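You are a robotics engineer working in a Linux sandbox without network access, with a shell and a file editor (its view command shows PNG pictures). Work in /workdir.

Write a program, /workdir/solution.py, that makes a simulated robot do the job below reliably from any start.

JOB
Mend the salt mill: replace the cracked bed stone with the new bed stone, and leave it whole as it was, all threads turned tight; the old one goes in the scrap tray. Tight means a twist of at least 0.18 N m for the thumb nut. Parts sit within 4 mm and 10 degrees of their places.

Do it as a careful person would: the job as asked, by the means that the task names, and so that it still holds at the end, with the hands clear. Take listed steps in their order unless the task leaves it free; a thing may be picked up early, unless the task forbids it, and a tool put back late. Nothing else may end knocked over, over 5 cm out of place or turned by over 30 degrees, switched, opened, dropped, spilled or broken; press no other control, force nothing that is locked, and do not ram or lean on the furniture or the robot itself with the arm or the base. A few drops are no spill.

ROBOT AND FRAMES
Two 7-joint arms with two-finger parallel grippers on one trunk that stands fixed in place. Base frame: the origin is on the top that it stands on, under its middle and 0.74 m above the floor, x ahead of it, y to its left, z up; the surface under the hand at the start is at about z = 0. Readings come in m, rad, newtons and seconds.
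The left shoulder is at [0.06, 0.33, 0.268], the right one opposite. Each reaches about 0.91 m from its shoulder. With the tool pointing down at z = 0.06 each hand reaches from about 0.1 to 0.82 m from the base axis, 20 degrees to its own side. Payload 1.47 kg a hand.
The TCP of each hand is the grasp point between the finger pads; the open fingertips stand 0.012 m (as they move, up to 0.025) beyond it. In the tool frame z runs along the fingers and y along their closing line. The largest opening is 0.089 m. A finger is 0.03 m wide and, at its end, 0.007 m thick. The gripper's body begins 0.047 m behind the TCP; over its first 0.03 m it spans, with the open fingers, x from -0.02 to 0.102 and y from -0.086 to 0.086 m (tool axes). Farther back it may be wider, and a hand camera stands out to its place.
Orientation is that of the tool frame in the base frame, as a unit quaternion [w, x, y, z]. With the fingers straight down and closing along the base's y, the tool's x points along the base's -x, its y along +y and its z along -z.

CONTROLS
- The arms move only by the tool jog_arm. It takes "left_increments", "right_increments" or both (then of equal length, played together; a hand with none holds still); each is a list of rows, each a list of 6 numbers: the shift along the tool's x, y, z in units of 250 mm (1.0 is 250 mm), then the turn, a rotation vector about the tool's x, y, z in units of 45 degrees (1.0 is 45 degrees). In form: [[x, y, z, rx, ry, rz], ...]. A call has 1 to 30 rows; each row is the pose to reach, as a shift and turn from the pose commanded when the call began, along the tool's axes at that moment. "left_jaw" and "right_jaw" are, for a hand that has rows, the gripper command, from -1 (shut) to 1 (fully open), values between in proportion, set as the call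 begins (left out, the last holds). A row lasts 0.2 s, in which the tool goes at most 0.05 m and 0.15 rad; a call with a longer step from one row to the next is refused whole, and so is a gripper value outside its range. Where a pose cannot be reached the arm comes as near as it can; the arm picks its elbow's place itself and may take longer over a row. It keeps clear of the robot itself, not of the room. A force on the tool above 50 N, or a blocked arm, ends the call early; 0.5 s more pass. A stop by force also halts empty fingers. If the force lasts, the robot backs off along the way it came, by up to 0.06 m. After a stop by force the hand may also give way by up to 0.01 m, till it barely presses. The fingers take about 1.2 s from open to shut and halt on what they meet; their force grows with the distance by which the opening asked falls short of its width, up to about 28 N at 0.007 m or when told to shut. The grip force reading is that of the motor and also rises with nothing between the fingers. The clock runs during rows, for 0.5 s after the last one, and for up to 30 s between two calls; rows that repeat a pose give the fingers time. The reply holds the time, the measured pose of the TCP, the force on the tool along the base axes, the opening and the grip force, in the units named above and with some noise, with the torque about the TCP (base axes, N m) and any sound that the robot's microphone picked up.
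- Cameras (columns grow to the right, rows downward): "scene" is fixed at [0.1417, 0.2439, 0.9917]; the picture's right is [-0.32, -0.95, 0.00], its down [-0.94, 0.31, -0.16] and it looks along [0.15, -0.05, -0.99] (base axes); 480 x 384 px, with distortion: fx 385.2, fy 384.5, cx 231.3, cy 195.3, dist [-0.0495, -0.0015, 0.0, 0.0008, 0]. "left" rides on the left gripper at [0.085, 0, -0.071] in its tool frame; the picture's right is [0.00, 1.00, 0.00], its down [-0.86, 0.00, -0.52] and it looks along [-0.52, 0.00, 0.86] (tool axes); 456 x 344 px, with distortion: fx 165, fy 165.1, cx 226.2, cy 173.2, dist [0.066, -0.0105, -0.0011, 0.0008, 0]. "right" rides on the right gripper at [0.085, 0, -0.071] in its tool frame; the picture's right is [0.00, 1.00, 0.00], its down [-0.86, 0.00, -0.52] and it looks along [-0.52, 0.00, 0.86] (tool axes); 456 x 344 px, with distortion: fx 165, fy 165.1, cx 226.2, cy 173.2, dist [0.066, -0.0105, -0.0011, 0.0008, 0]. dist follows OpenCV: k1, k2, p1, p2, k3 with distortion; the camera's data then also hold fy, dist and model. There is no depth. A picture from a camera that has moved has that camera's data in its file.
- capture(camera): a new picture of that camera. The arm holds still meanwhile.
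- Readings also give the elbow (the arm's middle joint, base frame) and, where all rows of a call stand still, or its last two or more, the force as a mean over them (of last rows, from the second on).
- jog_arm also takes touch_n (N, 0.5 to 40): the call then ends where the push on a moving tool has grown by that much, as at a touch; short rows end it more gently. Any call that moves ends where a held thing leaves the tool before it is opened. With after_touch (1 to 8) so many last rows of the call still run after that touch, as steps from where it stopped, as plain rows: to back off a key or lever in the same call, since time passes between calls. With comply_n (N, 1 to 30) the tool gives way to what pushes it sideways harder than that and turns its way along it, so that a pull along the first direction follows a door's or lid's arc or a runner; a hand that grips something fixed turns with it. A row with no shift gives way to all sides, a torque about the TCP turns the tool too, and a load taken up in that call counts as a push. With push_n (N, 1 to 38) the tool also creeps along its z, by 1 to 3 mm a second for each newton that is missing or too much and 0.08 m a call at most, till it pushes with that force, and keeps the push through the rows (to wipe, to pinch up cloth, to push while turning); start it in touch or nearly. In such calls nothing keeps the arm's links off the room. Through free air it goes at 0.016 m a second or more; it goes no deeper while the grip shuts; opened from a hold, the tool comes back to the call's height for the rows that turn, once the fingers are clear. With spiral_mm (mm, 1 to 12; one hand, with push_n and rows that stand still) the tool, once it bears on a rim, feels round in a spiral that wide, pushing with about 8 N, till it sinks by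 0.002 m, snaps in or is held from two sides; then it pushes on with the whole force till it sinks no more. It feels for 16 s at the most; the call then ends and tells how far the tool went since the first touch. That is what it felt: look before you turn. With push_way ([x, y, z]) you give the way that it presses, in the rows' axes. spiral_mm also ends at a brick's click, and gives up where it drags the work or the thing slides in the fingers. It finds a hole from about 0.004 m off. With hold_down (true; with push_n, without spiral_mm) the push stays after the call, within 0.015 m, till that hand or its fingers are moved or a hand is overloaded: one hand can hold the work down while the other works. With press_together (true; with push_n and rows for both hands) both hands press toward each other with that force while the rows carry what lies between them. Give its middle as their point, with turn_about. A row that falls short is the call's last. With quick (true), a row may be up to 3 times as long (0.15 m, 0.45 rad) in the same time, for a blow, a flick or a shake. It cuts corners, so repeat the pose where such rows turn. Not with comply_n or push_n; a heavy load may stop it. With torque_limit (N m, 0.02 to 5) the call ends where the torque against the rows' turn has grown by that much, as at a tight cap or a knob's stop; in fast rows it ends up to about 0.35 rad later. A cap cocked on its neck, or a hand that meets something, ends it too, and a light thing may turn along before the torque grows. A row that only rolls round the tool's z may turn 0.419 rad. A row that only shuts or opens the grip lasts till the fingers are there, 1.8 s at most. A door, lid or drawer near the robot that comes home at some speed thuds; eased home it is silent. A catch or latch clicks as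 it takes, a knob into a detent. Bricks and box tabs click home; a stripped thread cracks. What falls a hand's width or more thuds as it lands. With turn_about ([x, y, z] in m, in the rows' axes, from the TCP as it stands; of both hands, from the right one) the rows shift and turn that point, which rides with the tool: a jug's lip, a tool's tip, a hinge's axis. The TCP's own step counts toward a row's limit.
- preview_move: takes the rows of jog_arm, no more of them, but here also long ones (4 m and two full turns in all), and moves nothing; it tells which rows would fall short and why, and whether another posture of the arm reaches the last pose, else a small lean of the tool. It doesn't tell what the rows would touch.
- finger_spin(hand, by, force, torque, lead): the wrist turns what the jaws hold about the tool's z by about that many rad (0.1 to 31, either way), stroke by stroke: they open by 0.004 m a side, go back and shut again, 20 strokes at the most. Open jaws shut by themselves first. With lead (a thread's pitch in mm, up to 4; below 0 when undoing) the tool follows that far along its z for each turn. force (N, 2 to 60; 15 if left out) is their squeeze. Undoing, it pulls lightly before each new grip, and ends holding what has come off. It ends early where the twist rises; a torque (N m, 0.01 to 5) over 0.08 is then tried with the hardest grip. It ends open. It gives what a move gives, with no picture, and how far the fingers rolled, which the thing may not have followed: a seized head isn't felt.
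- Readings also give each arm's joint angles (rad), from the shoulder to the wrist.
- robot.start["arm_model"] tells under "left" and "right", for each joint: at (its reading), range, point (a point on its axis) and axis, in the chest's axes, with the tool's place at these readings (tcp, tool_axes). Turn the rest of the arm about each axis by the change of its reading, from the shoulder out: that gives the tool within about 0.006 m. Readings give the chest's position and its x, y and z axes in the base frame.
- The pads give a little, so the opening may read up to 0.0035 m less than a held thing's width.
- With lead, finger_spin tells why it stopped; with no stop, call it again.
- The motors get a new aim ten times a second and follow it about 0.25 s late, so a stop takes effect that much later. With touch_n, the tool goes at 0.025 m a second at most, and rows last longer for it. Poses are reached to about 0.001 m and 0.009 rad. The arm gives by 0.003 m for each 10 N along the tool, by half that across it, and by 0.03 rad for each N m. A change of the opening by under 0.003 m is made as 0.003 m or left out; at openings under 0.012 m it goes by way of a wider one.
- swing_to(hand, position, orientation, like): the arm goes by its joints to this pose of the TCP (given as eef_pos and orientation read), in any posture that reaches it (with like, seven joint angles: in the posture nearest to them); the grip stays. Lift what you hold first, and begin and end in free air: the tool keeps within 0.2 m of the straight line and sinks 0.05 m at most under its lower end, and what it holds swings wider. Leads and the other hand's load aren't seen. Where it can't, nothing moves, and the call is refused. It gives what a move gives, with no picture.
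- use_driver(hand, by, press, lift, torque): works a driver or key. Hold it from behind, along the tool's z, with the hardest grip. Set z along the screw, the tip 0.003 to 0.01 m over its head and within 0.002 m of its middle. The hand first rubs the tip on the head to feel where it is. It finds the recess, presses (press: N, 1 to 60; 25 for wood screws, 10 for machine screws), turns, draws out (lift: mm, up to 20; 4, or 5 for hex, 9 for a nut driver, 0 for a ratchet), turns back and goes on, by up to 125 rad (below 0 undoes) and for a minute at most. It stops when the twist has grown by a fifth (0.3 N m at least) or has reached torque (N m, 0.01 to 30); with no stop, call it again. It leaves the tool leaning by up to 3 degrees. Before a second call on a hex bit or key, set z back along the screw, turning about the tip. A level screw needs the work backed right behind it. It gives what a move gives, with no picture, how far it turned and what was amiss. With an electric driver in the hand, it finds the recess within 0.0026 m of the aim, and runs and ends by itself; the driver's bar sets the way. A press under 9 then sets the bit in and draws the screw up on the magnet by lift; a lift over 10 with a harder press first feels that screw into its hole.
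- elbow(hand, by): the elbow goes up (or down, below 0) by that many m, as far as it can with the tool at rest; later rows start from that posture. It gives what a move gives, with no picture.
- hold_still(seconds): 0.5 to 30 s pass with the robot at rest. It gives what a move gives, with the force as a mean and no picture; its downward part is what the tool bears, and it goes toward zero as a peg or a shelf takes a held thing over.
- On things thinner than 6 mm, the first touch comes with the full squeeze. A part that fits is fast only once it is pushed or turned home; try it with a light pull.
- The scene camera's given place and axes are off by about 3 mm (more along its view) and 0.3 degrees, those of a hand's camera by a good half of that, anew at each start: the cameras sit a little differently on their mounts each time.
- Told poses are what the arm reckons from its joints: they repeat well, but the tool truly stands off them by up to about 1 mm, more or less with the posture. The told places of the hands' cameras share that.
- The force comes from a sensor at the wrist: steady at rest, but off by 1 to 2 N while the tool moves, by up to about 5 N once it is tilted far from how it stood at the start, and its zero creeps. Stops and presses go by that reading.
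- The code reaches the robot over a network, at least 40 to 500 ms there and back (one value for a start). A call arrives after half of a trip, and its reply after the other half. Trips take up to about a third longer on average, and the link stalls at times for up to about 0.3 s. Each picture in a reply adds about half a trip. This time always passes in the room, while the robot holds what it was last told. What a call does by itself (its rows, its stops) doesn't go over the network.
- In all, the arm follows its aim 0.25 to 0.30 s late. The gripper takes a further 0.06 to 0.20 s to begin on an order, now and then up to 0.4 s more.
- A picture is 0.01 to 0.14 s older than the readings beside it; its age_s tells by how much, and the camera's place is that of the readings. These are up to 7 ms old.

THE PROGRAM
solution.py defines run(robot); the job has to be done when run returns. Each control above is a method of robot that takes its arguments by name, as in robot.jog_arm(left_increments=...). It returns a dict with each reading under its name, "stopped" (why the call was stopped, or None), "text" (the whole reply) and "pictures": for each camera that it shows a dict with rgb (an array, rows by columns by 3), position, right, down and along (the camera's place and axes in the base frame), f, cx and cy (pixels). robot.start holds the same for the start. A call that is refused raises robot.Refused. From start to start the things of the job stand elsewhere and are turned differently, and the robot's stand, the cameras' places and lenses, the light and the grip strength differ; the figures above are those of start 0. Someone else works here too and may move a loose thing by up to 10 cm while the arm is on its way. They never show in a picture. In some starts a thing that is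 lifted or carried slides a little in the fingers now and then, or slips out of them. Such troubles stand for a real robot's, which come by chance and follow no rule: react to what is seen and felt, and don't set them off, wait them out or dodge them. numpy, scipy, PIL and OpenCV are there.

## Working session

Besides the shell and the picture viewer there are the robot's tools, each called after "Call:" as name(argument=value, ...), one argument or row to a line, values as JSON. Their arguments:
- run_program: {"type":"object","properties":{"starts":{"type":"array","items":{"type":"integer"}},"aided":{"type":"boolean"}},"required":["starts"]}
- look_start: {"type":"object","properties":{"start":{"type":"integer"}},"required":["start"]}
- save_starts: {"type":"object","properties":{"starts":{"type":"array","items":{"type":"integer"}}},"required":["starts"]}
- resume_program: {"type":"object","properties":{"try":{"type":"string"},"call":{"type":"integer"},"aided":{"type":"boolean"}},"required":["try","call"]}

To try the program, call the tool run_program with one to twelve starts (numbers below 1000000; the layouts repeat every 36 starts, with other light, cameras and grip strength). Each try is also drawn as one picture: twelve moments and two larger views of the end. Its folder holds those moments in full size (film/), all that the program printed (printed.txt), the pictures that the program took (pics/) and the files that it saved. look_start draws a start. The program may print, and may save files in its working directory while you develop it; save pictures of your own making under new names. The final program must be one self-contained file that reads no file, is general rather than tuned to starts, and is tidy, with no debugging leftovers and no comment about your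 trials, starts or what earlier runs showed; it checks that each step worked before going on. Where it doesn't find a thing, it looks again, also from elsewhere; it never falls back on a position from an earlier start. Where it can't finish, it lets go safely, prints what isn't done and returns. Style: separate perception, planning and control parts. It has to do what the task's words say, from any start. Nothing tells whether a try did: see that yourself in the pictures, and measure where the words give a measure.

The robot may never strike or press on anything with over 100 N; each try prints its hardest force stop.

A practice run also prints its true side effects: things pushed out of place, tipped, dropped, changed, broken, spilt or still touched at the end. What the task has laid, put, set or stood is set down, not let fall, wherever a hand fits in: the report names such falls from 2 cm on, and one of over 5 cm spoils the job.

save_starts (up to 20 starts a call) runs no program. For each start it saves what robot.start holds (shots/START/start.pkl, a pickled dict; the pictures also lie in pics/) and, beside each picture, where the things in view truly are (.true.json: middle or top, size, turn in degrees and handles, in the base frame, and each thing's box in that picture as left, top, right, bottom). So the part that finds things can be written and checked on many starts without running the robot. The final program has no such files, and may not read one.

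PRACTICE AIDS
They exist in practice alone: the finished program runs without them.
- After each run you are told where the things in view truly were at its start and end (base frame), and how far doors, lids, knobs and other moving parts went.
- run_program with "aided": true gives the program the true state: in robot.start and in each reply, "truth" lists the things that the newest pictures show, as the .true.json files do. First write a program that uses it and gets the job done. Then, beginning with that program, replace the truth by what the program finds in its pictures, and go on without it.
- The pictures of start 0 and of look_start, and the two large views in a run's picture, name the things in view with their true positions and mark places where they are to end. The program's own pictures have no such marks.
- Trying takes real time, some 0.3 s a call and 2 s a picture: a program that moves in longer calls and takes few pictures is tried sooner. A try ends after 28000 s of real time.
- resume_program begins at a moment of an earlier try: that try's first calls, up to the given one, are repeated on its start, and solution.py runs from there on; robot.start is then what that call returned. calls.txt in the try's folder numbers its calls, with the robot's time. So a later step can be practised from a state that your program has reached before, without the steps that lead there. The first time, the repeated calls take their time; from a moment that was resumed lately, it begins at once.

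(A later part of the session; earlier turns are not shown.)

View /workdir/dev/v.png

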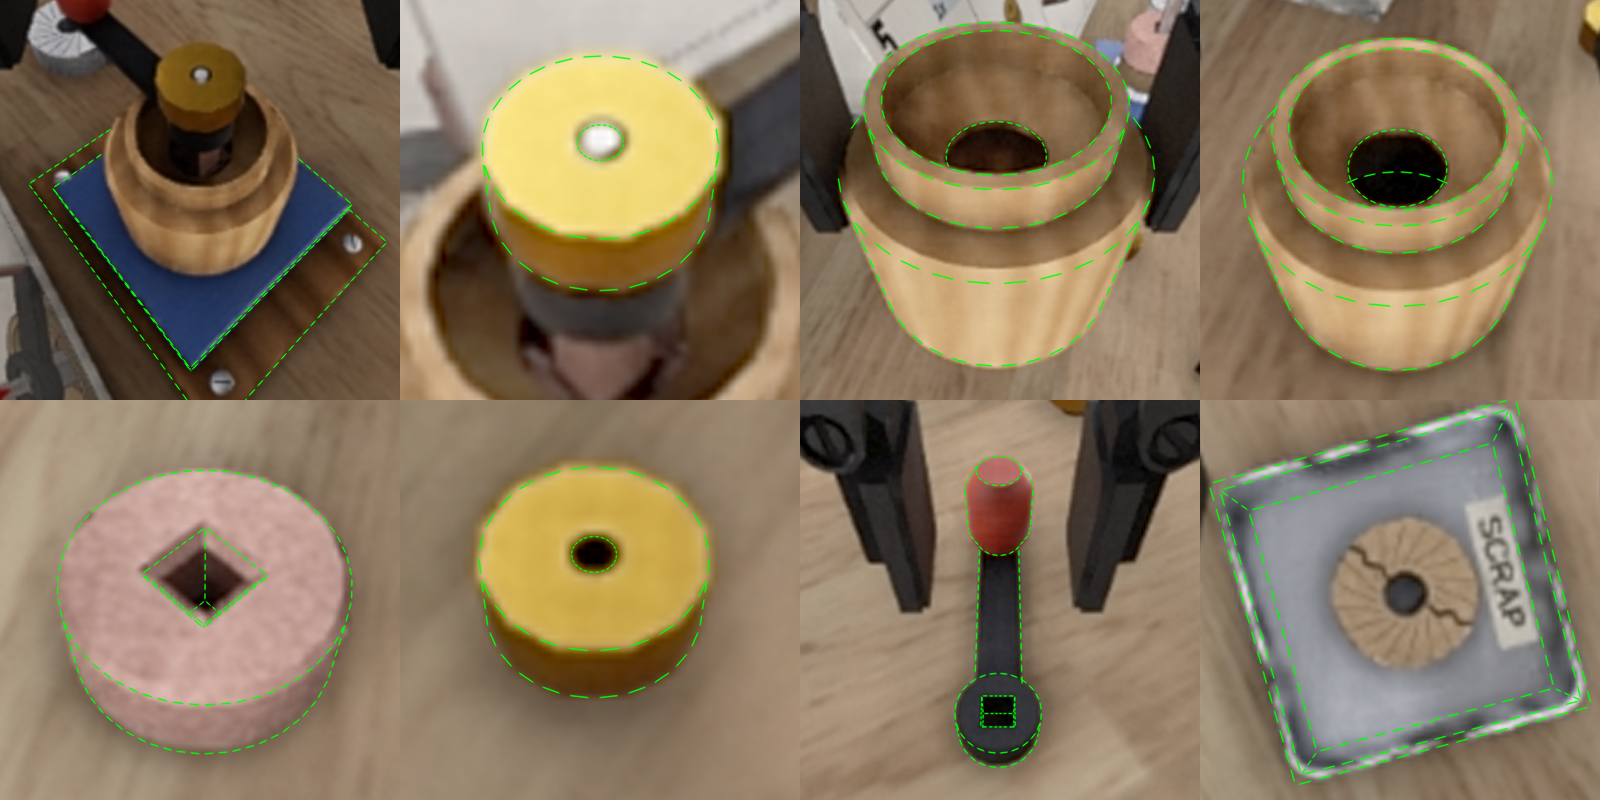

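```bash
cd /workdir; ls; wc -l src/*.py dev/*.py; cat src/a_head.py; cat src/b_see.py
```

```text
dev
pics
runs
shots
solution.py
src
start0
   112 src/a_head.py
   257 src/b_see.py
   368 src/c_plan.py
   558 src/d_control.py
    15 dev/build.py
    37 dev/cam.py
     9 dev/data.py
    41 dev/dims.py
    19 dev/e1.py
    20 dev/e2.py
    25 dev/e3.py
    79 dev/fake.py
   104 dev/lib0.py
    15 dev/mont.py
    35 dev/plan_test.py
    40 dev/see.py
    45 dev/stub.py
    44 dev/t.py
    10 dev/t2.py
    12 dev/tab.py
    69 dev/tail.py
  1914 total
"""Mend the salt mill: strip it, scrap the cracked bed stone, fit the new one and rebuild it.

Lengths are in metres and angles in radians, in the robot's base frame.
A *place* is (x, y, z, yaw): the middle of a thing's underside and its turn about the vertical.
A *pose* of a hand is (x, y, z, yaw, tilt): its TCP, the bearing that its camera looks along,
and how far it leans away from the camera's side.
"""
from collections import namedtuple
from contextlib import suppress
from dataclasses import dataclass
from functools import partial
from itertools import chain, product

import cv2
import numpy as np
from scipy.spatial.transform import Rotation

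# =============================================================================================
# The things of the job, and geometry that all parts share
# =============================================================================================


@dataclass(frozen=True)
class Part:
    """A loose part of the mill, and how the fingers take it."""
    name: str
    radius: float        # of its round body
    height: float
    seat: float          # height of its underside on the mill
    width: float         # between the pads
    opening: float       # of the fingers on their way to it
    grip_up: float       # TCP over its underside
    grip_ahead: float = 0.0
    tilt: float = 0.0    # bed stones lie too deep for an upright hand: its palm would meet the spindle
    fits: int = 0        # in how many turns it goes on the spindle; 0 for any

    @property
    def hover(self):
        """The TCP's height where ways begin and end: the part clears the spindle, and a stretched arm still reaches."""
        return min(0.14 + self.grip_up, 0.176)

    @property
    def footprint(self):
        """The radius of table that it takes up round the fingers."""
        return 0.05 if self.fits == 1 else self.radius


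NUT = Part('thumb nut', 0.014, 0.016, 0.100, 0.0275, 0.046, 0.0270)
CRANK = Part('crank', 0.012, 0.012, 0.088, 0.014, 0.036, 0.0270, grip_ahead=0.031, fits=1)
HOPPER = Part('hopper', 0.0385, 0.061, 0.026, 0.077, 0.0888, 0.048)
RUNNER = Part('runner stone', 0.0275, 0.020, 0.046, 0.055, 0.072, 0.027, fits=4)
OLD_STONE = Part('cracked bed stone', 0.028, 0.020, 0.026, 0.056, 0.072, 0.0343, 0.005, np.radians(35))
NEW_STONE = Part('new bed stone', 0.028, 0.020, 0.026, 0.056, 0.072, 0.0343, 0.005, np.radians(35))

SPINDLE_TOP = 0.116
THREAD_LENGTH, PITCH = 0.006, 0.001
KNOB_REACH, KNOB_RADIUS, KNOB_TOP = 0.070, 0.011, 0.036     # from the underside of the crank's hub
BASE_HALF, BASE_TOP = 0.052, 0.026
PLATE_HALF = (0.075, 0.060)
TRAY_HALF, TRAY_RIM, TRAY_FLOOR = 0.060, 0.020, 0.004
LEAFLET_HALF, LEAFLET_HIGH, LEAFLET_LEAN, LEAFLET_DEEP = 0.21, 0.265, 0.134, 0.193
FULL_OPENING = 0.0888


def wrap(angle):
    return (angle + np.pi) % (2 * np.pi) - np.pi


def turn_z(angle):
    """Rotation matrices about the vertical."""
    c, s = np.cos(angle), np.sin(angle)
    o = np.zeros_like(c)
    return np.stack([c, -s, o, s, c, o, o, o, o + 1], -1).reshape(np.shape(c) + (3, 3))


def axes_of(place):
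    return Rotation.from_euler('ZYX', place[3:]).as_matrix()


def placed(points, place):
    """Where a thing's own points are when it stands at a place."""
    return points @ axes_of(place).T + place[:3]


def attitude(pose):
    """The tool's axes, as columns, for hand poses."""
    pose = np.asarray(pose, float)
    c, s = np.cos(pose[..., 4]), np.sin(pose[..., 4])
    o = np.zeros_like(c)
    lean = np.stack([-c, o, -s, o, o + 1, o, s, o, -c], -1).reshape(np.shape(c) + (3, 3))
    return turn_z(pose[..., 3]) @ lean


def pose_of(position, axes):
    """The hand pose for a TCP and the tool's axes."""
    yaw = np.arctan2(-axes[0, 1], axes[1, 1])
    fingers = axes[:, 2] @ turn_z(yaw)
    return np.r_[position, yaw, np.arctan2(-fingers[0], -fingers[2])]


def at_height(pose, z):
    """A copy of poses or places with another z."""
    moved = np.array(pose, float)
    moved[..., 2] = z
    return moved


def fingertip(gap):
    """How far the fingertips stand beyond the TCP: the fingers swing on links."""
    return np.sqrt(0.055 ** 2 - (gap / 2 - 0.0089) ** 2) - 0.030



# =============================================================================================
# Perception: models of the things, and where they stand in the pictures
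# =============================================================================================

# Tones are (warm, rosy, light), on scales that shade hardly changes. Each colour is a tone and
# its spread, reckoned from the table's tone in the same picture, which takes out any cast.
TONE_AXES = np.float32([[0.6, 0.8, 1 / 3], [0.2, -1.4, 1 / 3], [-0.8, 0.6, 1 / 3]])
OAK = 0.5, 0.03
COLOURS = {
    'table': ((0.0, 0.0, -0.1), (0.06, 0.04, 0.5)),
    'beech': ((0.26, -0.01, 0.0), (0.09, 0.04, 0.6)),
    'walnut': ((0.27, 0.05, -0.6), (0.12, 0.04, 0.45)),
    'tan': ((0.03, -0.02, -0.1), (0.06, 0.04, 0.5)),
    'black': ((-0.48, 0.02, -1.7), (0.2, 0.08, 0.5)),
    'blue': ((-1.25, 0.06, -0.35), (0.25, 0.07, 0.5)),
    'brass': ((0.85, -0.45, -0.1), (0.22, 0.17, 0.8)),
    'red': ((0.5, 0.85, -0.45), (0.25, 0.22, 0.6)),
    'pink': ((-0.07, 0.27, 0.4), (0.1, 0.07, 0.5)),
    'white': ((-0.54, -0.01, 0.6), (0.11, 0.05, 0.55)),
    'steel': ((-0.53, -0.02, 0.0), (0.13, 0.05, 0.7)),
}


def lathe(profile, colours, sides=32, at=(0.0, 0.0)):
    """Rings of corners along a profile of (radius, z) that runs outward below and inward on top, and their colours.

    A radius below 0 is the half width of a square; a colour of '-' is not known.
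    """
    angles = (np.arange(sides) + 0.5 * (sides == 4)) * 2 * np.pi / sides
    circle = np.column_stack([np.cos(angles), np.sin(angles)])
    square = -circle / np.abs(circle).max(1, keepdims=True)
    rings = [np.c_[at + (square if np.min(size) < 0 else circle) * size, np.full(sides, z)] for size, z in profile]
    return np.array(rings), np.resize(colours.split(), len(rings) - 1)


def block(half, bottom, top, colour, at=(0.0, 0.0)):
    return lathe([(0, bottom), (-np.array(half), bottom), (-np.array(half), top), (0, top)], colour, 4, at)


def loft(rings, colours):
    """A closed body through rings of corners."""
    rings = np.array(rings, float)
    first, last = np.broadcast_to(rings[[0, -1]].mean(1, keepdims=True), rings[[0, -1]].shape)
    return np.array([first, *rings, last]), np.resize(colours.split(), len(rings) + 1)


class Shape:
    """A thing's surface: flat facets of one colour each, marks along their edges, and specks spread over them."""

    def __init__(self, spacing, *bodies):
        corners, colours, edges = [], [], []
        for rings, paints in bodies:
            after = np.roll(rings, -1, 1)
            facet = sum(map(len, corners)) + np.arange(rings[1:, :, 0].size).reshape(len(rings) - 1, -1)
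            corners.append(np.stack([rings[:-1], after[:-1], after[1:], rings[1:]], 2).reshape(-1, 4, 3))
            colours += list(np.repeat(paints, rings.shape[1]))
            first = 0 if np.allclose(rings[0], rings[-1]) else 1
            for edge in ((rings[:-1], rings[1:], facet, np.roll(facet, 1, 1)),
                         (rings[first:-1], after[first:-1], facet[first:], np.roll(facet, 1, 0)[first:])):
                edges += zip(*(chain(*column) for column in edge))
        self.corners, self.colours = np.concatenate(corners), np.array(colours)
        normals = np.cross(self.corners[:, 2] - self.corners[:, 0], self.corners[:, 3] - self.corners[:, 1])
        areas = np.linalg.norm(normals, axis=1)
        self.normals = normals / areas[:, None]
        marks = [(start + (end - start) * (k + 0.5) / count, (end - start) / count, (one, other))
                 for start, end, one, other in edges
                 for count in [int(np.ceil(np.linalg.norm(end - start) / spacing))] for k in range(count)]
        self.marks, self.runs, self.beside = map(np.array, zip(*marks))
        self.creased = np.prod(self.normals[self.beside], 1).sum(1) < 0.7
        chance = np.random.default_rng(0)
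        self.speck_facets = chance.choice(len(areas), 600, p=areas / areas.sum())
        self.specks = np.einsum('nk,nki->ni', chance.dirichlet([0.7] * 4, 600), self.corners[self.speck_facets])
        self.middle = (self.corners.min((0, 1)) + self.corners.max((0, 1))) / 2

    def facing(self, place, eye):
        return np.sum(((eye - place[:3]) @ axes_of(place) - self.corners[:, 0]) * self.normals, 1) > 0

    def hides(self, place, eye, points):
        """Whether it stands between the eye and each of the points."""
        front, axes = self.facing(place, eye), axes_of(place)
        rays, corners = (points - eye) @ axes, self.corners[front] - (eye - place[:3]) @ axes
        rays *= 1 - 0.001 / np.linalg.norm(rays, axis=1, keepdims=True)
        hit = rays @ self.normals[front].T < np.sum(corners[:, 0] * self.normals[front], 1)
        for side in np.cross(corners, np.roll(corners, -1, 1)).transpose(1, 2, 0):
            hit &= rays @ side <= 0
        return hit.any(1)


def millimetres(*profile):
    return np.array(profile) / 1000


def bed_stone(colour):
    return Shape(0.004, lathe(millimetres((8.5, 0), (28, 0), (28, 20), (8.5, 20), (8.5, 0)), f'{colour} {colour} {colour} -'))


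SHAPES = {
    NUT: Shape(0.004, lathe(millimetres((2.7, 0), (7, 0), (7, 5.5), (13.8, 5.5), (13.8, 16), (2.7, 16), (2.7, 0)),
                            'brass ' * 5 + '-', 24)),
    CRANK: Shape(0.004, lathe(millimetres((-4.65, 0), (12, 0), (12, 12), (-4.65, 12), (-4.65, 0)), 'black', 24),
                 block((0.0335, 0.007), 0.002, 0.008, 'black', (0.0435, 0)),
                 lathe(millimetres((0, 8), (8, 8), (11, 14), (11, 30), (7, 36), (0, 36)), 'red', 16, (KNOB_REACH, 0))),
    HOPPER: Shape(0.008, lathe(millimetres((34.5, 0), (38.5, 0), (38.5, 45.3), (28.2, 50.2), (28.2, 61), (24.5, 61), (24.5, 58),
                                           (12.5, 45), (34.5, 42), (34.5, 0)), 'beech ' * 7 + '- -')),
    RUNNER: Shape(0.004, lathe(millimetres((-6.2, 0), (27.5, 0), (27.5, 20), (-8.4, 20), (-6.2, 16.5), (-6.2, 0)), 'pink ' * 4 + '-')),
    OLD_STONE: bed_stone('tan'),
    NEW_STONE: bed_stone('white'),
}
BASE = Shape(0.005, block(PLATE_HALF, 0, 0.006, 'walnut'), block((BASE_HALF, BASE_HALF), 0.006, BASE_TOP, 'blue'))
TRAY = Shape(0.008, lathe(millimetres((0, 0), (-55, 0), (-60, 20), (-56.7, 20), (-51, 4), (0, 4)), 'steel', 4))


def fingers(gap):
    """Both fingers and the palm, in the tool's frame."""
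    half, tip = gap / 2, fingertip(gap)
    levels = [(-0.056, 0.004, 0.050, 0.02), (tip - 0.048, half + 0.002, half + 0.028, 0.016),
              (tip - 0.032, half, half + 0.015, 0.016), (tip + 0.001, half, half + 0.008, 0.016)]
    finger = np.array([[(x, inner, z), (x, outer, z), (-x, outer, z), (-x, inner, z)] for z, inner, outer, x in levels])
    return Shape(1.0, loft(finger, '-'), loft(finger * [-1, -1, 1], '-'), block((0.028, 0.07), -0.12, -0.047, '-'))


class View:
    """A picture, the camera that took it, and what of the robot stands in its way."""

    def __init__(self, picture, error, balls, hand=None):
        self.told = np.array(picture['position']), np.column_stack([picture[axis] for axis in ('right', 'down', 'along')])
        self.error = error         # of the camera's mount: a shift and a turn in its own axes, shared by all its views
        self.focal = np.array([picture['f'], picture.get('fy', picture['f'])])
        self.centre, self.warp = np.array([picture['cx'], picture['cy']]), picture.get('dist', np.zeros(5))
        self.balls = balls[np.linalg.norm(balls[:, :3] - self.eye, axis=1) > 0.2]
        self.screens = [hand] if hand else []      # shapes with their places
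        rgb = np.float32(picture['rgb'])
        self.size = np.array(rgb.shape[1::-1])
        self.contrasts = rgb @ (TONE_AXES * np.float32([2.0, 2.0, 1.0]))
        rgb = cv2.GaussianBlur(rgb, (0, 0), 0.7)
        self.tones = np.log((rgb + 8) / (310 - rgb)) @ TONE_AXES
        self.tones -= self.table_tone()
        self.likenesses = {}

    @property
    def eye(self):
        position, axes = self.told
        return position + axes @ self.error[:3]

    def pixels(self, points, error=None):
        """Where points show in the picture; far outside of it if they are not in front."""
        position, axes = self.told
        error = self.error if error is None else error
        x, y, z = np.moveaxis(((points - position) @ axes - error[:3]) @ Rotation.from_rotvec(error[3:]).as_matrix(), -1, 0)
        x, y = np.clip([x, y] / np.maximum(z, 1e-4), -1.7, 1.7)
        k1, k2, p1, p2, k3 = self.warp
        square = x * x + y * y
        gain = 1 + square * (k1 + square * (k2 + square * k3)) + 2 * (p1 * y + p2 * x)
        return np.stack([x * gain + p2 * square, y * gain + p1 * square], -1) * self.focal + self.centre

    def shows(self, points, others=()):
        """Whether each of the points is in the picture, and hidden neither by the robot nor by the other things."""
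        pixels, rays = self.pixels(points), points - self.eye
        shown = np.all((pixels > 2) & (pixels < self.size - 3), 1)
        length = np.linalg.norm(rays, axis=1, keepdims=True)
        centres = self.balls[:, :3] - self.eye
        along = np.clip(rays / length @ centres.T, 0, length)
        shown &= np.all(np.sum(centres ** 2, 1) - along ** 2 > (self.balls[:, 3] + 0.008) ** 2, 1)
        for shape, place in chain(self.screens, others):
            shown[shown] = ~shape.hides(place, self.eye, points[shown])
        return shown

    @staticmethod
    def sample(image, pixels):
        column = np.float32(pixels).reshape(len(pixels), -1, 2)
        return cv2.remap(image, column, None, cv2.INTER_LINEAR).reshape(pixels.shape[:-1] + image.shape[2:])

    def table_tone(self):
        """The commonest oak-like tone where the table's plane shows."""
        position, axes = self.told
        rays = np.c_[np.mgrid[-1:1:70j, -1:1:70j].reshape(2, -1).T * self.size / self.focal / 2, np.ones(4900)] @ axes.T
        points = position - rays * position[2] / np.minimum(rays[:, 2:], -1e-3)
        points = points[self.shows(points) & (np.linalg.norm(points, axis=1) < 1.0)]
        tone = np.array([*OAK, -0.6])
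        for spread in (0.12, 0.08, 0.06, 0.06) if len(points) > 100 else ():
            tones = self.sample(self.tones, self.pixels(points))
            weights = np.exp(-0.5 * np.sum(((tones - tone) / [spread, spread, 0.7]) ** 2, 1))
            tone = (weights @ tones + 5 * tone) / (weights.sum() + 5)
        return tone

    def likeness(self, colour):
        """For each pixel, from 0 to 1: how far it has this colour rather than the table's or any other."""
        if colour not in self.likenesses:
            own, table = (np.exp(-0.5 * np.sum(((self.tones - tone) / spread) ** 2, 2))
                          for tone, spread in np.float32([COLOURS[colour], COLOURS['table']]))
            self.likenesses[colour] = own / (own + table * (colour != 'table') + 0.02)
        return self.likenesses[colour]

    def outline(self, shape, place, others):
        """The marks of a shape that should show as edges: on its silhouette, and on its creases."""
        facing = shape.facing(place, self.eye)[shape.beside]
        marks = np.flatnonzero(facing.any(1) & (shape.creased | ~facing.all(1)))
        points = placed(shape.marks[marks], place)
        return marks[self.shows(points, [(shape, place), *others])]

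    def edges(self, shape, place, reach, others):
        """Looks across a shape's outline, so many pixels to either side, for the picture's own edges.

        Gives the marks, the edges' pixels and normals, how far off they lie, the length of each, and its strength.
        """
        marks = self.outline(shape, place, others)
        if not len(marks):
            return None
        pixels = self.pixels(placed(shape.marks[marks], place))
        runs = self.pixels(placed(shape.marks[marks] + shape.runs[marks], place)) - pixels
        lengths = np.linalg.norm(runs, axis=1) + 1e-6
        normals = runs[:, ::-1] * [1, -1] / lengths[:, None]
        steps = np.arange(-reach - 1.5, reach + 1.6, 0.5)
        across = pixels[:, None] + steps[:, None] * normals[:, None]
        strips = np.mean([self.sample(self.contrasts, across + share * runs[:, None]) for share in (-0.33, 0, 0.33)], 0)
        slopes = np.linalg.norm(strips[:, 4:] - strips[:, :-4], axis=2) / (strips[..., 2].mean(1, keepdims=True) + 30)
        before, here, after = slopes[:, :-2], slopes[:, 1:-1], slopes[:, 2:]
        appeal = np.sqrt(here) * (here >= np.maximum(before, after)) * np.exp(-(steps[3:-3] / reach) ** 2)
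        best = np.arange(len(marks)), appeal.argmax(1)
        offsets = steps[3:-3][best[1]] + 0.25 * ((after - before) / (2 * here - before - after + 1e-9))[best].clip(-1, 1)
        strengths = (here ** 2 / (here ** 2 + 0.12 ** 2) * (appeal > 0))[best]
        return Edges(shape.marks[marks], pixels + offsets[:, None] * normals, normals, offsets, lengths, strengths)


Edges = namedtuple('Edges', 'marks pixels normals offsets lengths strengths')


def fit(shapes, place, slack, views, others=(), reaches=(5, 3, 2, 2), mount_slack=None):
    """Moves shapes from a place, as far as its slack allows, till their outline lies on the views' edges.

    With mount_slack, the error of the camera's mount is found too, and kept.
    """
    start = np.r_[place, np.zeros(6)]
    state, slack = np.r_[place, views[0].error], np.r_[slack, np.zeros(6) if mount_slack is None else mount_slack]
    free = np.flatnonzero(slack)
    nudges = 1e-5 * np.eye(12)[free]
    for reach in reaches:
        rows = [np.zeros((0, len(free) + 2))]
        for view, (shape, lift) in product(views, shapes):
            def gaps(state):
                error = view.error if mount_slack is None else state[6:]
                return np.sum((edges.pixels - view.pixels(placed(edges.marks, state[:6] + lift), error)) * edges.normals, 1)
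            edges = view.edges(shape, state[:6] + lift, reach, others)
            if edges:
                slopes = [(edges.offsets - gaps(state + nudge)) / 1e-5 for nudge in nudges]
                rows.append(np.column_stack([*slopes, edges.offsets, edges.strengths * np.minimum(edges.lengths / 4, 1)]))
        slopes, offsets, trust = np.split(np.vstack(rows), [-2, -1], 1)
        step, stiffness = np.zeros((len(free), 1)), np.diag(slack[free] ** -2.0)
        for scale in np.array([0.8, 0.5, 0.35, 0.25, 0.25]) * reach:
            weighted = slopes * trust / (1 + ((offsets - slopes @ step) / scale) ** 2) ** 2
            step = np.linalg.solve(weighted.T @ slopes + stiffness, weighted.T @ offsets + stiffness @ (start - state)[free, None])
        state[free] += step[:, 0]
        if mount_slack is not None:
            views[0].error[:] = state[6:]
    return state[:6]
```

```bash
cd /workdir; cat src/c_plan.py
```

```text
# =============================================================================================
# Planning: where a hand can stand, and how it gets there without touching anything
# =============================================================================================


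class Chain:
    """One arm's kinematics, for many postures at once."""
    LOCKED_SHOULDER = 0.55     # an upright upper arm, swivelled by a right angle, cannot follow a jog

    def __init__(self, model, chest):
        self.zero = np.array(model['at'])
        self.points = np.array(model['point']) + chest
        self.axes = np.array(model['axis']) / np.linalg.norm(model['axis'], axis=1, keepdims=True)
        self.tcp = np.array(model['tcp']) + chest
        self.tool = np.array(model['tool_axes']).T
        self.low, self.high = np.array(model['range']).T
        self.low[3], self.low[5] = 0.48, 0.15      # keeps off a straight elbow and a straight wrist
        self.foot = self.points[0, :2]

    def forward(self, q):
        """TCP, tool axes, and each joint's point and axis."""
        turn, shift = np.tile(np.eye(3), (len(q), 1, 1)), np.zeros((len(q), 3))
        points, axes = [], []
        for i in range(7):
            points.append(turn @ self.points[i] + shift)
            axes.append(turn @ self.axes[i])
            turn = turn @ Rotation.from_rotvec(np.outer(q[:, i] - self.zero[i], self.axes[i])).as_matrix()
            shift = points[-1] - turn @ self.points[i]
        return turn @ self.tcp + shift, turn @ self.tool, np.stack(points, 1), np.stack(axes, 1)

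    def solve(self, q, poses, steps, keep_swivel=False):
        """Least joint motion toward the poses, as the robot's own jog makes it. Also what is left."""
        q, wanted = np.array(q, float), attitude(poses)
        for _ in range(steps):
            tcp, tool, points, axes = self.forward(q)
            twist = Rotation.from_matrix(wanted @ tool.transpose(0, 2, 1)).as_rotvec()
            error = np.hstack([poses[:, :3] - tcp, 0.3 * twist])
            jacobian = np.concatenate([np.cross(axes, tcp[:, None] - points), 0.3 * axes], 2)
            if keep_swivel:
                jacobian[:, 2] = 0
            normal = jacobian.transpose(0, 2, 1) @ jacobian + 1e-5 * np.eye(6)
            step = (jacobian @ np.linalg.solve(normal, error[..., None]))[..., 0]
            q += step * np.minimum(1, 0.5 / (np.abs(step).max(1, keepdims=True) + 1e-9))
        return q, np.linalg.norm(error, axis=1)

    def track(self, q, paths):
        """The postures along paths (N, steps, 5); NaN from where a path is lost."""
        postures, lost = [], np.zeros(len(paths), bool)
        q = np.broadcast_to(q, (len(paths), 7))
        for poses in paths.transpose(1, 0, 2):
            q, left = self.solve(q, poses, 4)
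            lost |= (left > 0.002) | (np.hypot(np.sin(q[:, 1]), np.cos(q[:, 2])) < self.LOCKED_SHOULDER)
            postures.append(np.where(lost[:, None], np.nan, q))
        return np.stack(postures, 1)

    def postures(self, poses):
        """Elbow-up postures (swivels, N, 7) that reach the poses; NaN where there is none."""
        offset = poses[:, :2] - self.foot
        seed = np.tile([0.0, 0.0, 0.0, 2.2, 0.0, 1.0, 0.0], (len(poses), 1))
        seed[:, 0] = np.arctan2(offset[:, 1], offset[:, 0]) * self.axes[0, 2]
        found = [self.solve(seed, poses, 20, keep_swivel=True)]
        for way in (0.45, -0.45):
            q = found[0][0]
            for _ in range(3):
                found.append(self.solve(q + way * np.eye(7)[2], poses, 6, keep_swivel=True))
                q = found[-1][0]
        q = np.array([np.where(left[:, None] < 0.002, q, np.nan) for q, left in found])
        q[..., 6] = wrap(q[..., 6])
        return q

    def balls(self, q, hand):
        """Balls (x, y, z, radius) that cover the arm from its upper link on; the hand's come last."""
        tcp, tool, points, axes = self.forward(q)
        shoulder, upper, elbow, wrist, flange = (points[:, i] for i in (0, 2, 3, 5, 6))
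        forearm = axes[:, 4] * np.sign(np.sum(axes[:, 4] * (wrist - elbow), 1, keepdims=True))
        links = [(shoulder - 0.06 * axes[:, 1], 0.06), (0.7 * shoulder + 0.3 * upper - 0.05 * axes[:, 1], 0.06),
                 (0.35 * shoulder + 0.65 * upper, 0.065), (elbow, 0.08)]
        links += [(wrist - back * forearm, 0.06) for back in (0.27, 0.18, 0.09, 0.0)]
        links += [(flange - back * tool[:, :, 2], 0.05) for back in (0.097, 0.03)]
        centres = np.concatenate([np.stack([centre for centre, _ in links], 1),
                                  tcp[:, None] + hand[:, :3] @ tool.transpose(0, 2, 1)], 1)
        radii = np.r_[[radius for _, radius in links], hand[:, 3]]
        return np.concatenate([centres, np.broadcast_to(radii[:, None], centres.shape[:2] + (1,))], 2)


def hand_balls(gap, held=None):
    """Balls that cover a hand, and the part in it, in the tool's frame."""
    tip, half = fingertip(gap), gap / 2
    balls = [(0, 0, -0.17, 0.045), (0.088, 0, -0.075, 0.022), (0.055, 0, -0.1, 0.02), (-0.04, 0, -0.12, 0.025)]
    for side in (1, -1):
        balls += [(x, side * (half + 0.004), tip - 0.004, 0.005) for x in (0.011, -0.011)]
        balls += [(0, side * (half + 0.006), tip - 0.028, 0.017), (0, side * (half + 0.02), tip - 0.06, 0.022),
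                  (0, side * 0.025, -0.09, 0.04), (0, side * 0.015, -0.125, 0.042)]
    if held:
        centre = np.array([-held.grip_ahead, 0, held.radius - held.grip_up])
        balls.append((*centre @ attitude([0, 0, 0, 0, held.tilt]), held.radius))
    if held is CRANK:
        balls.append((CRANK.grip_ahead - KNOB_REACH, 0, 0.008, 0.018))
    return np.array(balls)


def solid(place, top, ahead=0.0, half=(0.0, 0.0), radius=0.0):
    """An upright box with rounded corners, or a post, that stands on the table."""
    x, y, _, yaw = place
    return x + ahead * np.cos(yaw), y + ahead * np.sin(yaw), yaw, *half, radius, top


def distance_to(solids, balls):
    """The gaps (..., balls, solids) between balls and solids."""
    x, y, yaw, long, wide, radius, top = np.array(solids, np.float32).T
    bx, by, bz, size = np.moveaxis(balls.astype(np.float32), -1, 0)[..., None]
    along = np.abs((bx - x) * np.cos(yaw) + (by - y) * np.sin(yaw)) - long
    across = np.abs((by - y) * np.cos(yaw) - (bx - x) * np.sin(yaw)) - wide
    flat = np.hypot(np.maximum(along, 0), np.maximum(across, 0)) - radius
    return np.hypot(np.maximum(flat, 0), np.maximum(bz - top, 0)) - size


class Room:
    """What is known to stand about, and where."""

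    def __init__(self):
        self.feet = []             # of the arms
        self.mill = self.tray = self.leaflet = None
        self.places = {}           # of the parts that are not in a hand
        self.resting_arm = None    # its balls

    def is_mounted(self, part):
        return part in self.places and np.linalg.norm(self.places[part][:2] - self.mill[:2]) < 0.012

    def is_seated(self, part):
        if not self.is_mounted(part):
            return False
        error = self.places[part] - at_height(self.mill, part.seat)
        return np.linalg.norm(error[:3]) < 0.004 and (part is not CRANK or abs(wrap(error[3])) < np.radians(10))

    def is_scrapped(self, part):
        if part not in self.places:
            return False
        offset = (self.places[part] - self.tray)[:3] @ turn_z(self.tray[3])
        return np.abs(offset[:2]).max() < TRAY_HALF - part.radius + 0.002

    def solids(self, ignore=()):
        """All solids but those of the things named; 'mill' takes in the parts that are on it."""
        origin = np.zeros(4)
        solids = [solid(origin, 0.07, radius=0.05), solid(origin, 0.115, -0.02, (0.09, 0.026))]
        solids += [solid(origin, z + 0.06, -0.25 * (z - 0.11), radius=0.025) for z in np.arange(0.14, 0.9, 0.1)]
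        if self.mill is not None and 'mill' not in ignore:
            solids += [solid(self.mill, 0.008, half=PLATE_HALF), solid(self.mill, 0.03, half=(BASE_HALF, BASE_HALF)),
                       solid(self.mill - [0, 0, 0, np.pi / 2], 0.02, BASE_HALF, (0.022, 0.04)),
                       solid(self.mill, SPINDLE_TOP, radius=0.008)]
        if self.tray is not None and 'tray' not in ignore:
            solids.append(solid(self.tray, TRAY_RIM, half=(TRAY_HALF, TRAY_HALF)))
        if self.leaflet is not None:
            solids += self.leaflet_and_wall()
        for part, place in self.places.items():
            if part not in ignore and not ('mill' in ignore and self.is_mounted(part)):
                solids.append(solid(place, place[2] + part.height, radius=part.radius))
                if part is CRANK:
                    solids += [solid(place, place[2] + part.height, KNOB_REACH / 2, (KNOB_REACH / 2, 0.007)),
                               solid(place, place[2] + KNOB_TOP, KNOB_REACH, radius=KNOB_RADIUS)]
        return solids

    def leaflet_and_wall(self):
        """The leaflet as a stair. The wall runs square to the mill, somewhere behind the leaflet."""
        steps = 16
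        solids = []
        for k in range(steps):
            front = LEAFLET_LEAN * k / steps
            solids.append(solid(self.leaflet, LEAFLET_HIGH * (k + 1) / steps, (front + LEAFLET_DEEP) / 2,
                                ((LEAFLET_DEEP - front) / 2, LEAFLET_HALF), 0.004))
        square = self.leaflet[3] if self.mill is None else self.mill[3]
        askew = wrap(4 * (self.leaflet[3] - square)) / 4
        behind = LEAFLET_DEEP * np.cos(askew) + LEAFLET_HALF * abs(np.sin(askew))
        return solids + [solid(self.leaflet - [0, 0, 0, askew], 2.0, behind + 1.0, (1.0, 3.0))]

    def clearance(self, balls, ignore=()):
        """The least gap between an arm's balls (..., balls, 4) and anything else, the robot's own feet too."""
        gap = distance_to(self.solids(ignore), balls).min((-1, -2))
        columns = [solid((*foot, 0, 0), 0.32, radius=0.055) for foot in self.feet]
        gap = np.minimum(gap, distance_to(columns, balls[..., 8:, :]).min((-1, -2)))
        apart = np.linalg.norm(balls[..., None, :3] - self.resting_arm[:, :3], axis=-1)
        return np.minimum(gap, (apart - balls[..., None, 3] - self.resting_arm[:, 3] - 0.02).min((-1, -2)))


def grasp_poses(part, place, yaws=None, offset=None):
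    """Hand poses that hold a part at a place. offset: the part from the TCP, along the hand's bearing."""
    if yaws is None:
        yaws = [place[3]] if part is CRANK else place[3] + np.arange(24) * np.pi / 12
    if offset is None:
        offset = [-part.grip_ahead, 0.0, -part.grip_up]
    yaws = np.array(yaws, float)
    return np.column_stack([place[:3] - turn_z(yaws) @ offset, yaws, np.full(len(yaws), part.tilt)])


@dataclass
class Way:
    """A way to a pose over a target: jogged along a path, and then, if need be, swung to a pose."""
    cost: float
    target: np.ndarray
    path: np.ndarray
    posture: np.ndarray        # at its end
    swing: np.ndarray = None


class Planner:
    """Chooses poses, postures and paths for one arm."""
    LEAST_GAP, EASY_GAP = 0.004, 0.045
    SWING_COST = 2.5

    def __init__(self, chain, room):
        self.chain, self.room = chain, room

    def strain(self, q, hand, ignore=()):
        """0 for postures (..., 7) with room to spare, more near things or joint limits, inf where barred."""
        flat = q.reshape(-1, 7)
        margin = np.minimum(flat - self.chain.low, self.chain.high - flat) - [0.05, 0.05, 0.05, 0.02, 0.05, 0.05, 0.1]
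        fit = margin.min(1) > 0
        strain = np.full(len(flat), np.inf)
        if fit.any():
            gap = self.room.clearance(self.chain.balls(flat[fit], hand), ignore)
            tight = 3 * np.maximum(0, 1 - gap / self.EASY_GAP) + 1.5 * np.maximum(0, 1 - margin[fit].min(1) / 0.2)
            strain[fit] = np.where(gap > self.LEAST_GAP, tight, np.inf)
        return strain.reshape(q.shape[:-1])

    def stances(self, targets, hover, hand, ignore=()):
        """For each target, the cost and posture of the best stance that can also rise to the hover height."""
        q = self.chain.postures(targets)
        cost = self.strain(q, hand, ignore) + 0.6 * np.abs(np.nan_to_num(q[..., 2]))
        swivel, which = np.nonzero(np.isfinite(cost))
        if len(which):
            rise = np.linspace(targets[which], at_height(targets[which], hover), 3, axis=1)[:, 1:]
            cost[swivel, which] += 0.3 * self.strain(self.chain.track(q[swivel, which], rise), hand, ignore).max(1)
        return cost.min(0), q[cost.argmin(0), np.arange(len(targets))]

    def effort(self, resting_arm):
        """What the whole job would cost this arm, with the other one resting so."""
        room = self.room
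        other, room.resting_arm = room.resting_arm, resting_arm
        grips = [(part, place, 'mill' if room.is_mounted(part) else part) for part, place in room.places.items()]
        total = 0.0
        for part, place, ignore in grips + [(OLD_STONE, room.tray, 'tray')]:
            cost, _ = self.stances(grasp_poses(part, place), part.hover, hand_balls(part.opening), [ignore])
            total += min(cost.min(), 100.0 if ignore == 'mill' else 10.0)
        room.resting_arm = other
        return total + 6 * abs(np.linalg.norm(room.mill[:2] - self.chain.foot) - 0.4)

    def spin_range(self, q, pose, hand):
        """How far the hand can turn about the vertical over the mill: clockwise (below 0), and the other way."""
        step = np.array([-0.25, 0.25])
        paths = pose + np.multiply.outer(np.outer(step, np.arange(1, 26)), np.eye(5)[3])
        free = self.strain(self.chain.track(q, paths), hand, ['mill']) < 2.8
        return step * np.cumprod(free, 1).sum(1)

    def ways(self, q, pose, targets, hover, hand, ignore=(), extra_cost=0.0):
        """Ways from the present posture to the hover height over any of the targets, the best first."""
        cost, postures = self.stances(targets, hover, hand, ignore)
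        extra_cost = np.broadcast_to(extra_cost, cost.shape)
        rank = cost + extra_cost + 0.2 * np.abs(np.nan_to_num(postures[:, 6]) - q[6])
        best = [i for i in np.argsort(rank)[:10] if np.isfinite(rank[i])]
        if not best:
            return []
        ways = self.jogged_ways(q, pose, targets[best], hover, hand, ignore, extra_cost[best])
        for i in best[:4]:
            ways += self.swung_ways(q, pose, targets[i], postures[i], hover, hand, rank[i])
        return sorted(ways, key=lambda way: way.cost)

    def jogged_ways(self, q, pose, targets, hover, hand, ignore, extra_cost):
        share = np.linspace(0, 1, 13)
        slope = max(pose[2], hover) * (1 - share) + hover * share
        profiles = [slope, slope + 0.08 * np.sin(np.pi * share), np.maximum(slope, 0.26), np.maximum(slope, 0.36)]
        paths, extra = [], []
        for target, more in zip(targets, extra_cost):
            turn = wrap(target[3] - pose[3])
            for turn, heights, curved in product((turn, turn - np.copysign(2 * np.pi, turn)), profiles, (False, True)):
                paths.append(self.path(pose, np.r_[target[:3], pose[3] + turn, target[4]], heights, hover, curved))
                extra.append(more)
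        paths = np.array(paths)
        postures = self.chain.track(q, paths)
        on_way = self.strain(postures[:, 2:-2], hand).max(1)
        at_end = self.strain(postures[:, -2:], hand, ignore).max(1)
        steps = np.abs(np.diff(paths, axis=1))
        seconds = np.maximum(np.linalg.norm(steps[..., :3], axis=2) / 0.22, steps[..., 3:].max(2) / 0.7).sum(1)
        swivel = np.nan_to_num(postures[:, -1, 2])
        cost = at_end + 0.5 * on_way + 0.12 * seconds + 2 * swivel ** 2 + extra
        return [Way(cost[i], paths[i, -1], paths[i, 1:-2], postures[i, -3])
                for i in np.argsort(cost)[:8] if np.isfinite(cost[i])]

    def path(self, start, end, heights, hover, curved):
        """Up, across at these heights (straight, or in an arc about the arm's foot), down to hover, and to the end."""
        across = at_height(np.linspace(start, end, len(heights)), heights)
        if curved:
            first, last = (complex(*(pose[:2] - self.chain.foot)) for pose in (start, end))
            arc = first * (last / first) ** np.linspace(0, 1, len(across))
            across[:, :2] = self.chain.foot + np.column_stack([arc.real, arc.imag])
        over = at_height(end, hover)
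        return np.vstack([start, (start + across[0]) / 2, across, (across[-1] + over) / 2, over, (over + end) / 2, end])

    def swung_ways(self, q, pose, target, posture, hover, hand, cost):
        """A change of posture, made high up if it can be, because the tool's path is then the robot's own."""
        levels = np.array([0.36, 0.28, 0.22, 0.0])
        firsts = at_height(np.tile(pose, (4, 1)), np.maximum(levels, pose[2]))
        lasts = at_height(np.tile(target, (4, 1)), np.maximum(levels, hover))
        rises = self.chain.track(q, np.linspace(pose, firsts, 5, axis=1))[:, -1]
        rises[firsts[:, 2] == pose[2]] = q
        ends = self.chain.track(posture, np.linspace(target, lasts, 5, axis=1))[:, -1]
        strain = self.strain(np.linspace(rises[:, None], ends[None], 14)[1:], hand).max(0)
        lowness = 6 * np.maximum(0, 0.3 - firsts[:, 2, None]) + 6 * np.maximum(0, 0.3 - lasts[:, 2])
        total = cost + self.SWING_COST + 0.6 * strain + lowness
        i, k = np.unravel_index(np.argmin(total), total.shape)
        return [Way(total[i, k], target, firsts[i, None], ends[k], lasts[k])] if np.isfinite(total[i, k]) else []

    def detours(self, q, pose, target, hand):
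        """Ways to roomy poses, high up and at some distance, from which a target may be easier to get to."""
        toward = np.arctan2(*((pose[:2] + target[:2]) / 2 - self.chain.foot)[::-1])
        stops = np.array([[*(self.chain.foot + radius * turn_z(toward + aside)[:2, 0]), 0.3, yaw, 0.0] for radius, aside, yaw
                          in product((0.3, 0.45), np.linspace(-1, 1, 5), pose[3] + np.arange(6) * np.pi / 3)])
        stops = stops[np.linalg.norm(stops[:, :3] - pose[:3], axis=1) > 0.05]
        return self.ways(q, pose, stops, 0.3, hand, extra_cost=4 * np.linalg.norm(stops[:, :2] - target[:2], axis=1))

    def ways_to_rest(self, q, pose, other_foot):
        """Ways up, in and round the arm's foot, to postures that leave the work and the other arm free."""
        bearing = np.arctan2(*(pose[:2] - self.chain.foot)[::-1])
        top, share = at_height(pose, 0.40), np.linspace(0, 1, 14)
        paths = []
        for sweep, radius, turn in product(np.radians(np.arange(-160, 161, 20)), (0.2, 0.3, 0.42), (-1.5, 0.0, 1.5)):
            arc = np.outer(share, [0, 0, 0, sweep + turn, -pose[4]]) + top
            arc[:, :2] = self.chain.foot + radius * turn_z(bearing + sweep * share)[:, :2, 0]
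            paths.append(np.vstack([np.linspace(pose, arc[0], 5)[1:-1], arc]))
        paths, hand = np.array(paths), hand_balls(FULL_OPENING)
        postures = self.chain.track(q, paths)
        on_way = self.strain(postures[:, 1:], hand).max(1) + 0.3 * np.abs(postures[:, -1] - q).max(1)
        free = np.isfinite(on_way)
        paths, reached, on_way = paths[free], postures[free, -1], on_way[free]
        loose = [place for part, place in self.room.places.items() if not self.room.is_mounted(part)]
        work = [solid(place, 0.6) for place in (self.room.mill, self.room.mill, self.room.tray, *loose, (*other_foot, 0, 0))]
        ways = []
        for swivel in (0.0, 1.2, -1.2, 2.2, -2.2) if len(paths) else ():     # turns the shoulder's housing aside
            last, left = self.chain.solve(reached + swivel * np.array([-1, 0, 1, 0, 0, 0, 0]), paths[:, -1], 12, True)
            gaps = distance_to(work, self.chain.balls(last, hand))
            cost = on_way + self.strain(np.linspace(reached, last, 6), hand).max(0) + np.where(left < 0.002, 0, np.inf)
            cost += 20 * np.maximum(0, 0.4 - gaps[:, 8:].min((1, 2))) + 40 * np.maximum(0, 0.18 - gaps[:, :8, :-1].min(1)).sum(1).clip(0, 0.3)
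            ways += [Way(cost[i] + 1.5 * bool(swivel), paths[i, -1], paths[i], last[i], paths[i, -1] if swivel else None)
                     for i in np.argsort(cost)[:4] if np.isfinite(cost[i])]
        return sorted(ways, key=lambda way: way.cost)

    def spots(self, part, bare, other_foot=None):
        """Points of bare table where a part can wait without being in the way, the nearest to the mill first.

        bare: points (N, 3) with the radius of bare table round each.
        """
        size = part.footprint
        xy = bare[bare[:, 2] > size + 0.03, :2]
        for foot in (self.chain.foot, self.chain.foot if other_foot is None else other_foot):
            reach = np.linalg.norm(xy - foot, axis=1)
            xy = xy[(reach > 0.25) & (reach < 0.66)]
        probes = np.column_stack([xy, np.zeros(len(xy)), np.full(len(xy), size)])
        gap = distance_to(self.room.solids([part]), probes).min(1)
        cost = np.linalg.norm(xy - self.room.mill[:2], axis=1) + 5 * np.maximum(0, 0.075 - gap)
        cost += 3 * np.maximum(0, 0.34 - np.linalg.norm(xy[:, None] - self.room.feet, axis=2).min(1))
        if NEW_STONE in self.room.places and not self.room.is_mounted(NEW_STONE):       # a leaning hand needs room
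            cost += 3 * np.maximum(0, 0.13 + size - np.linalg.norm(xy - self.room.places[NEW_STONE][:2], axis=1))
        chosen = []
        for i in np.argsort(cost):
            if gap[i] > 0.03 and len(chosen) < 30 and np.all(np.linalg.norm(xy[i] - xy[chosen], axis=1) > 0.045):
                chosen.append(i)
        return xy[chosen], 8 * cost[chosen]
```

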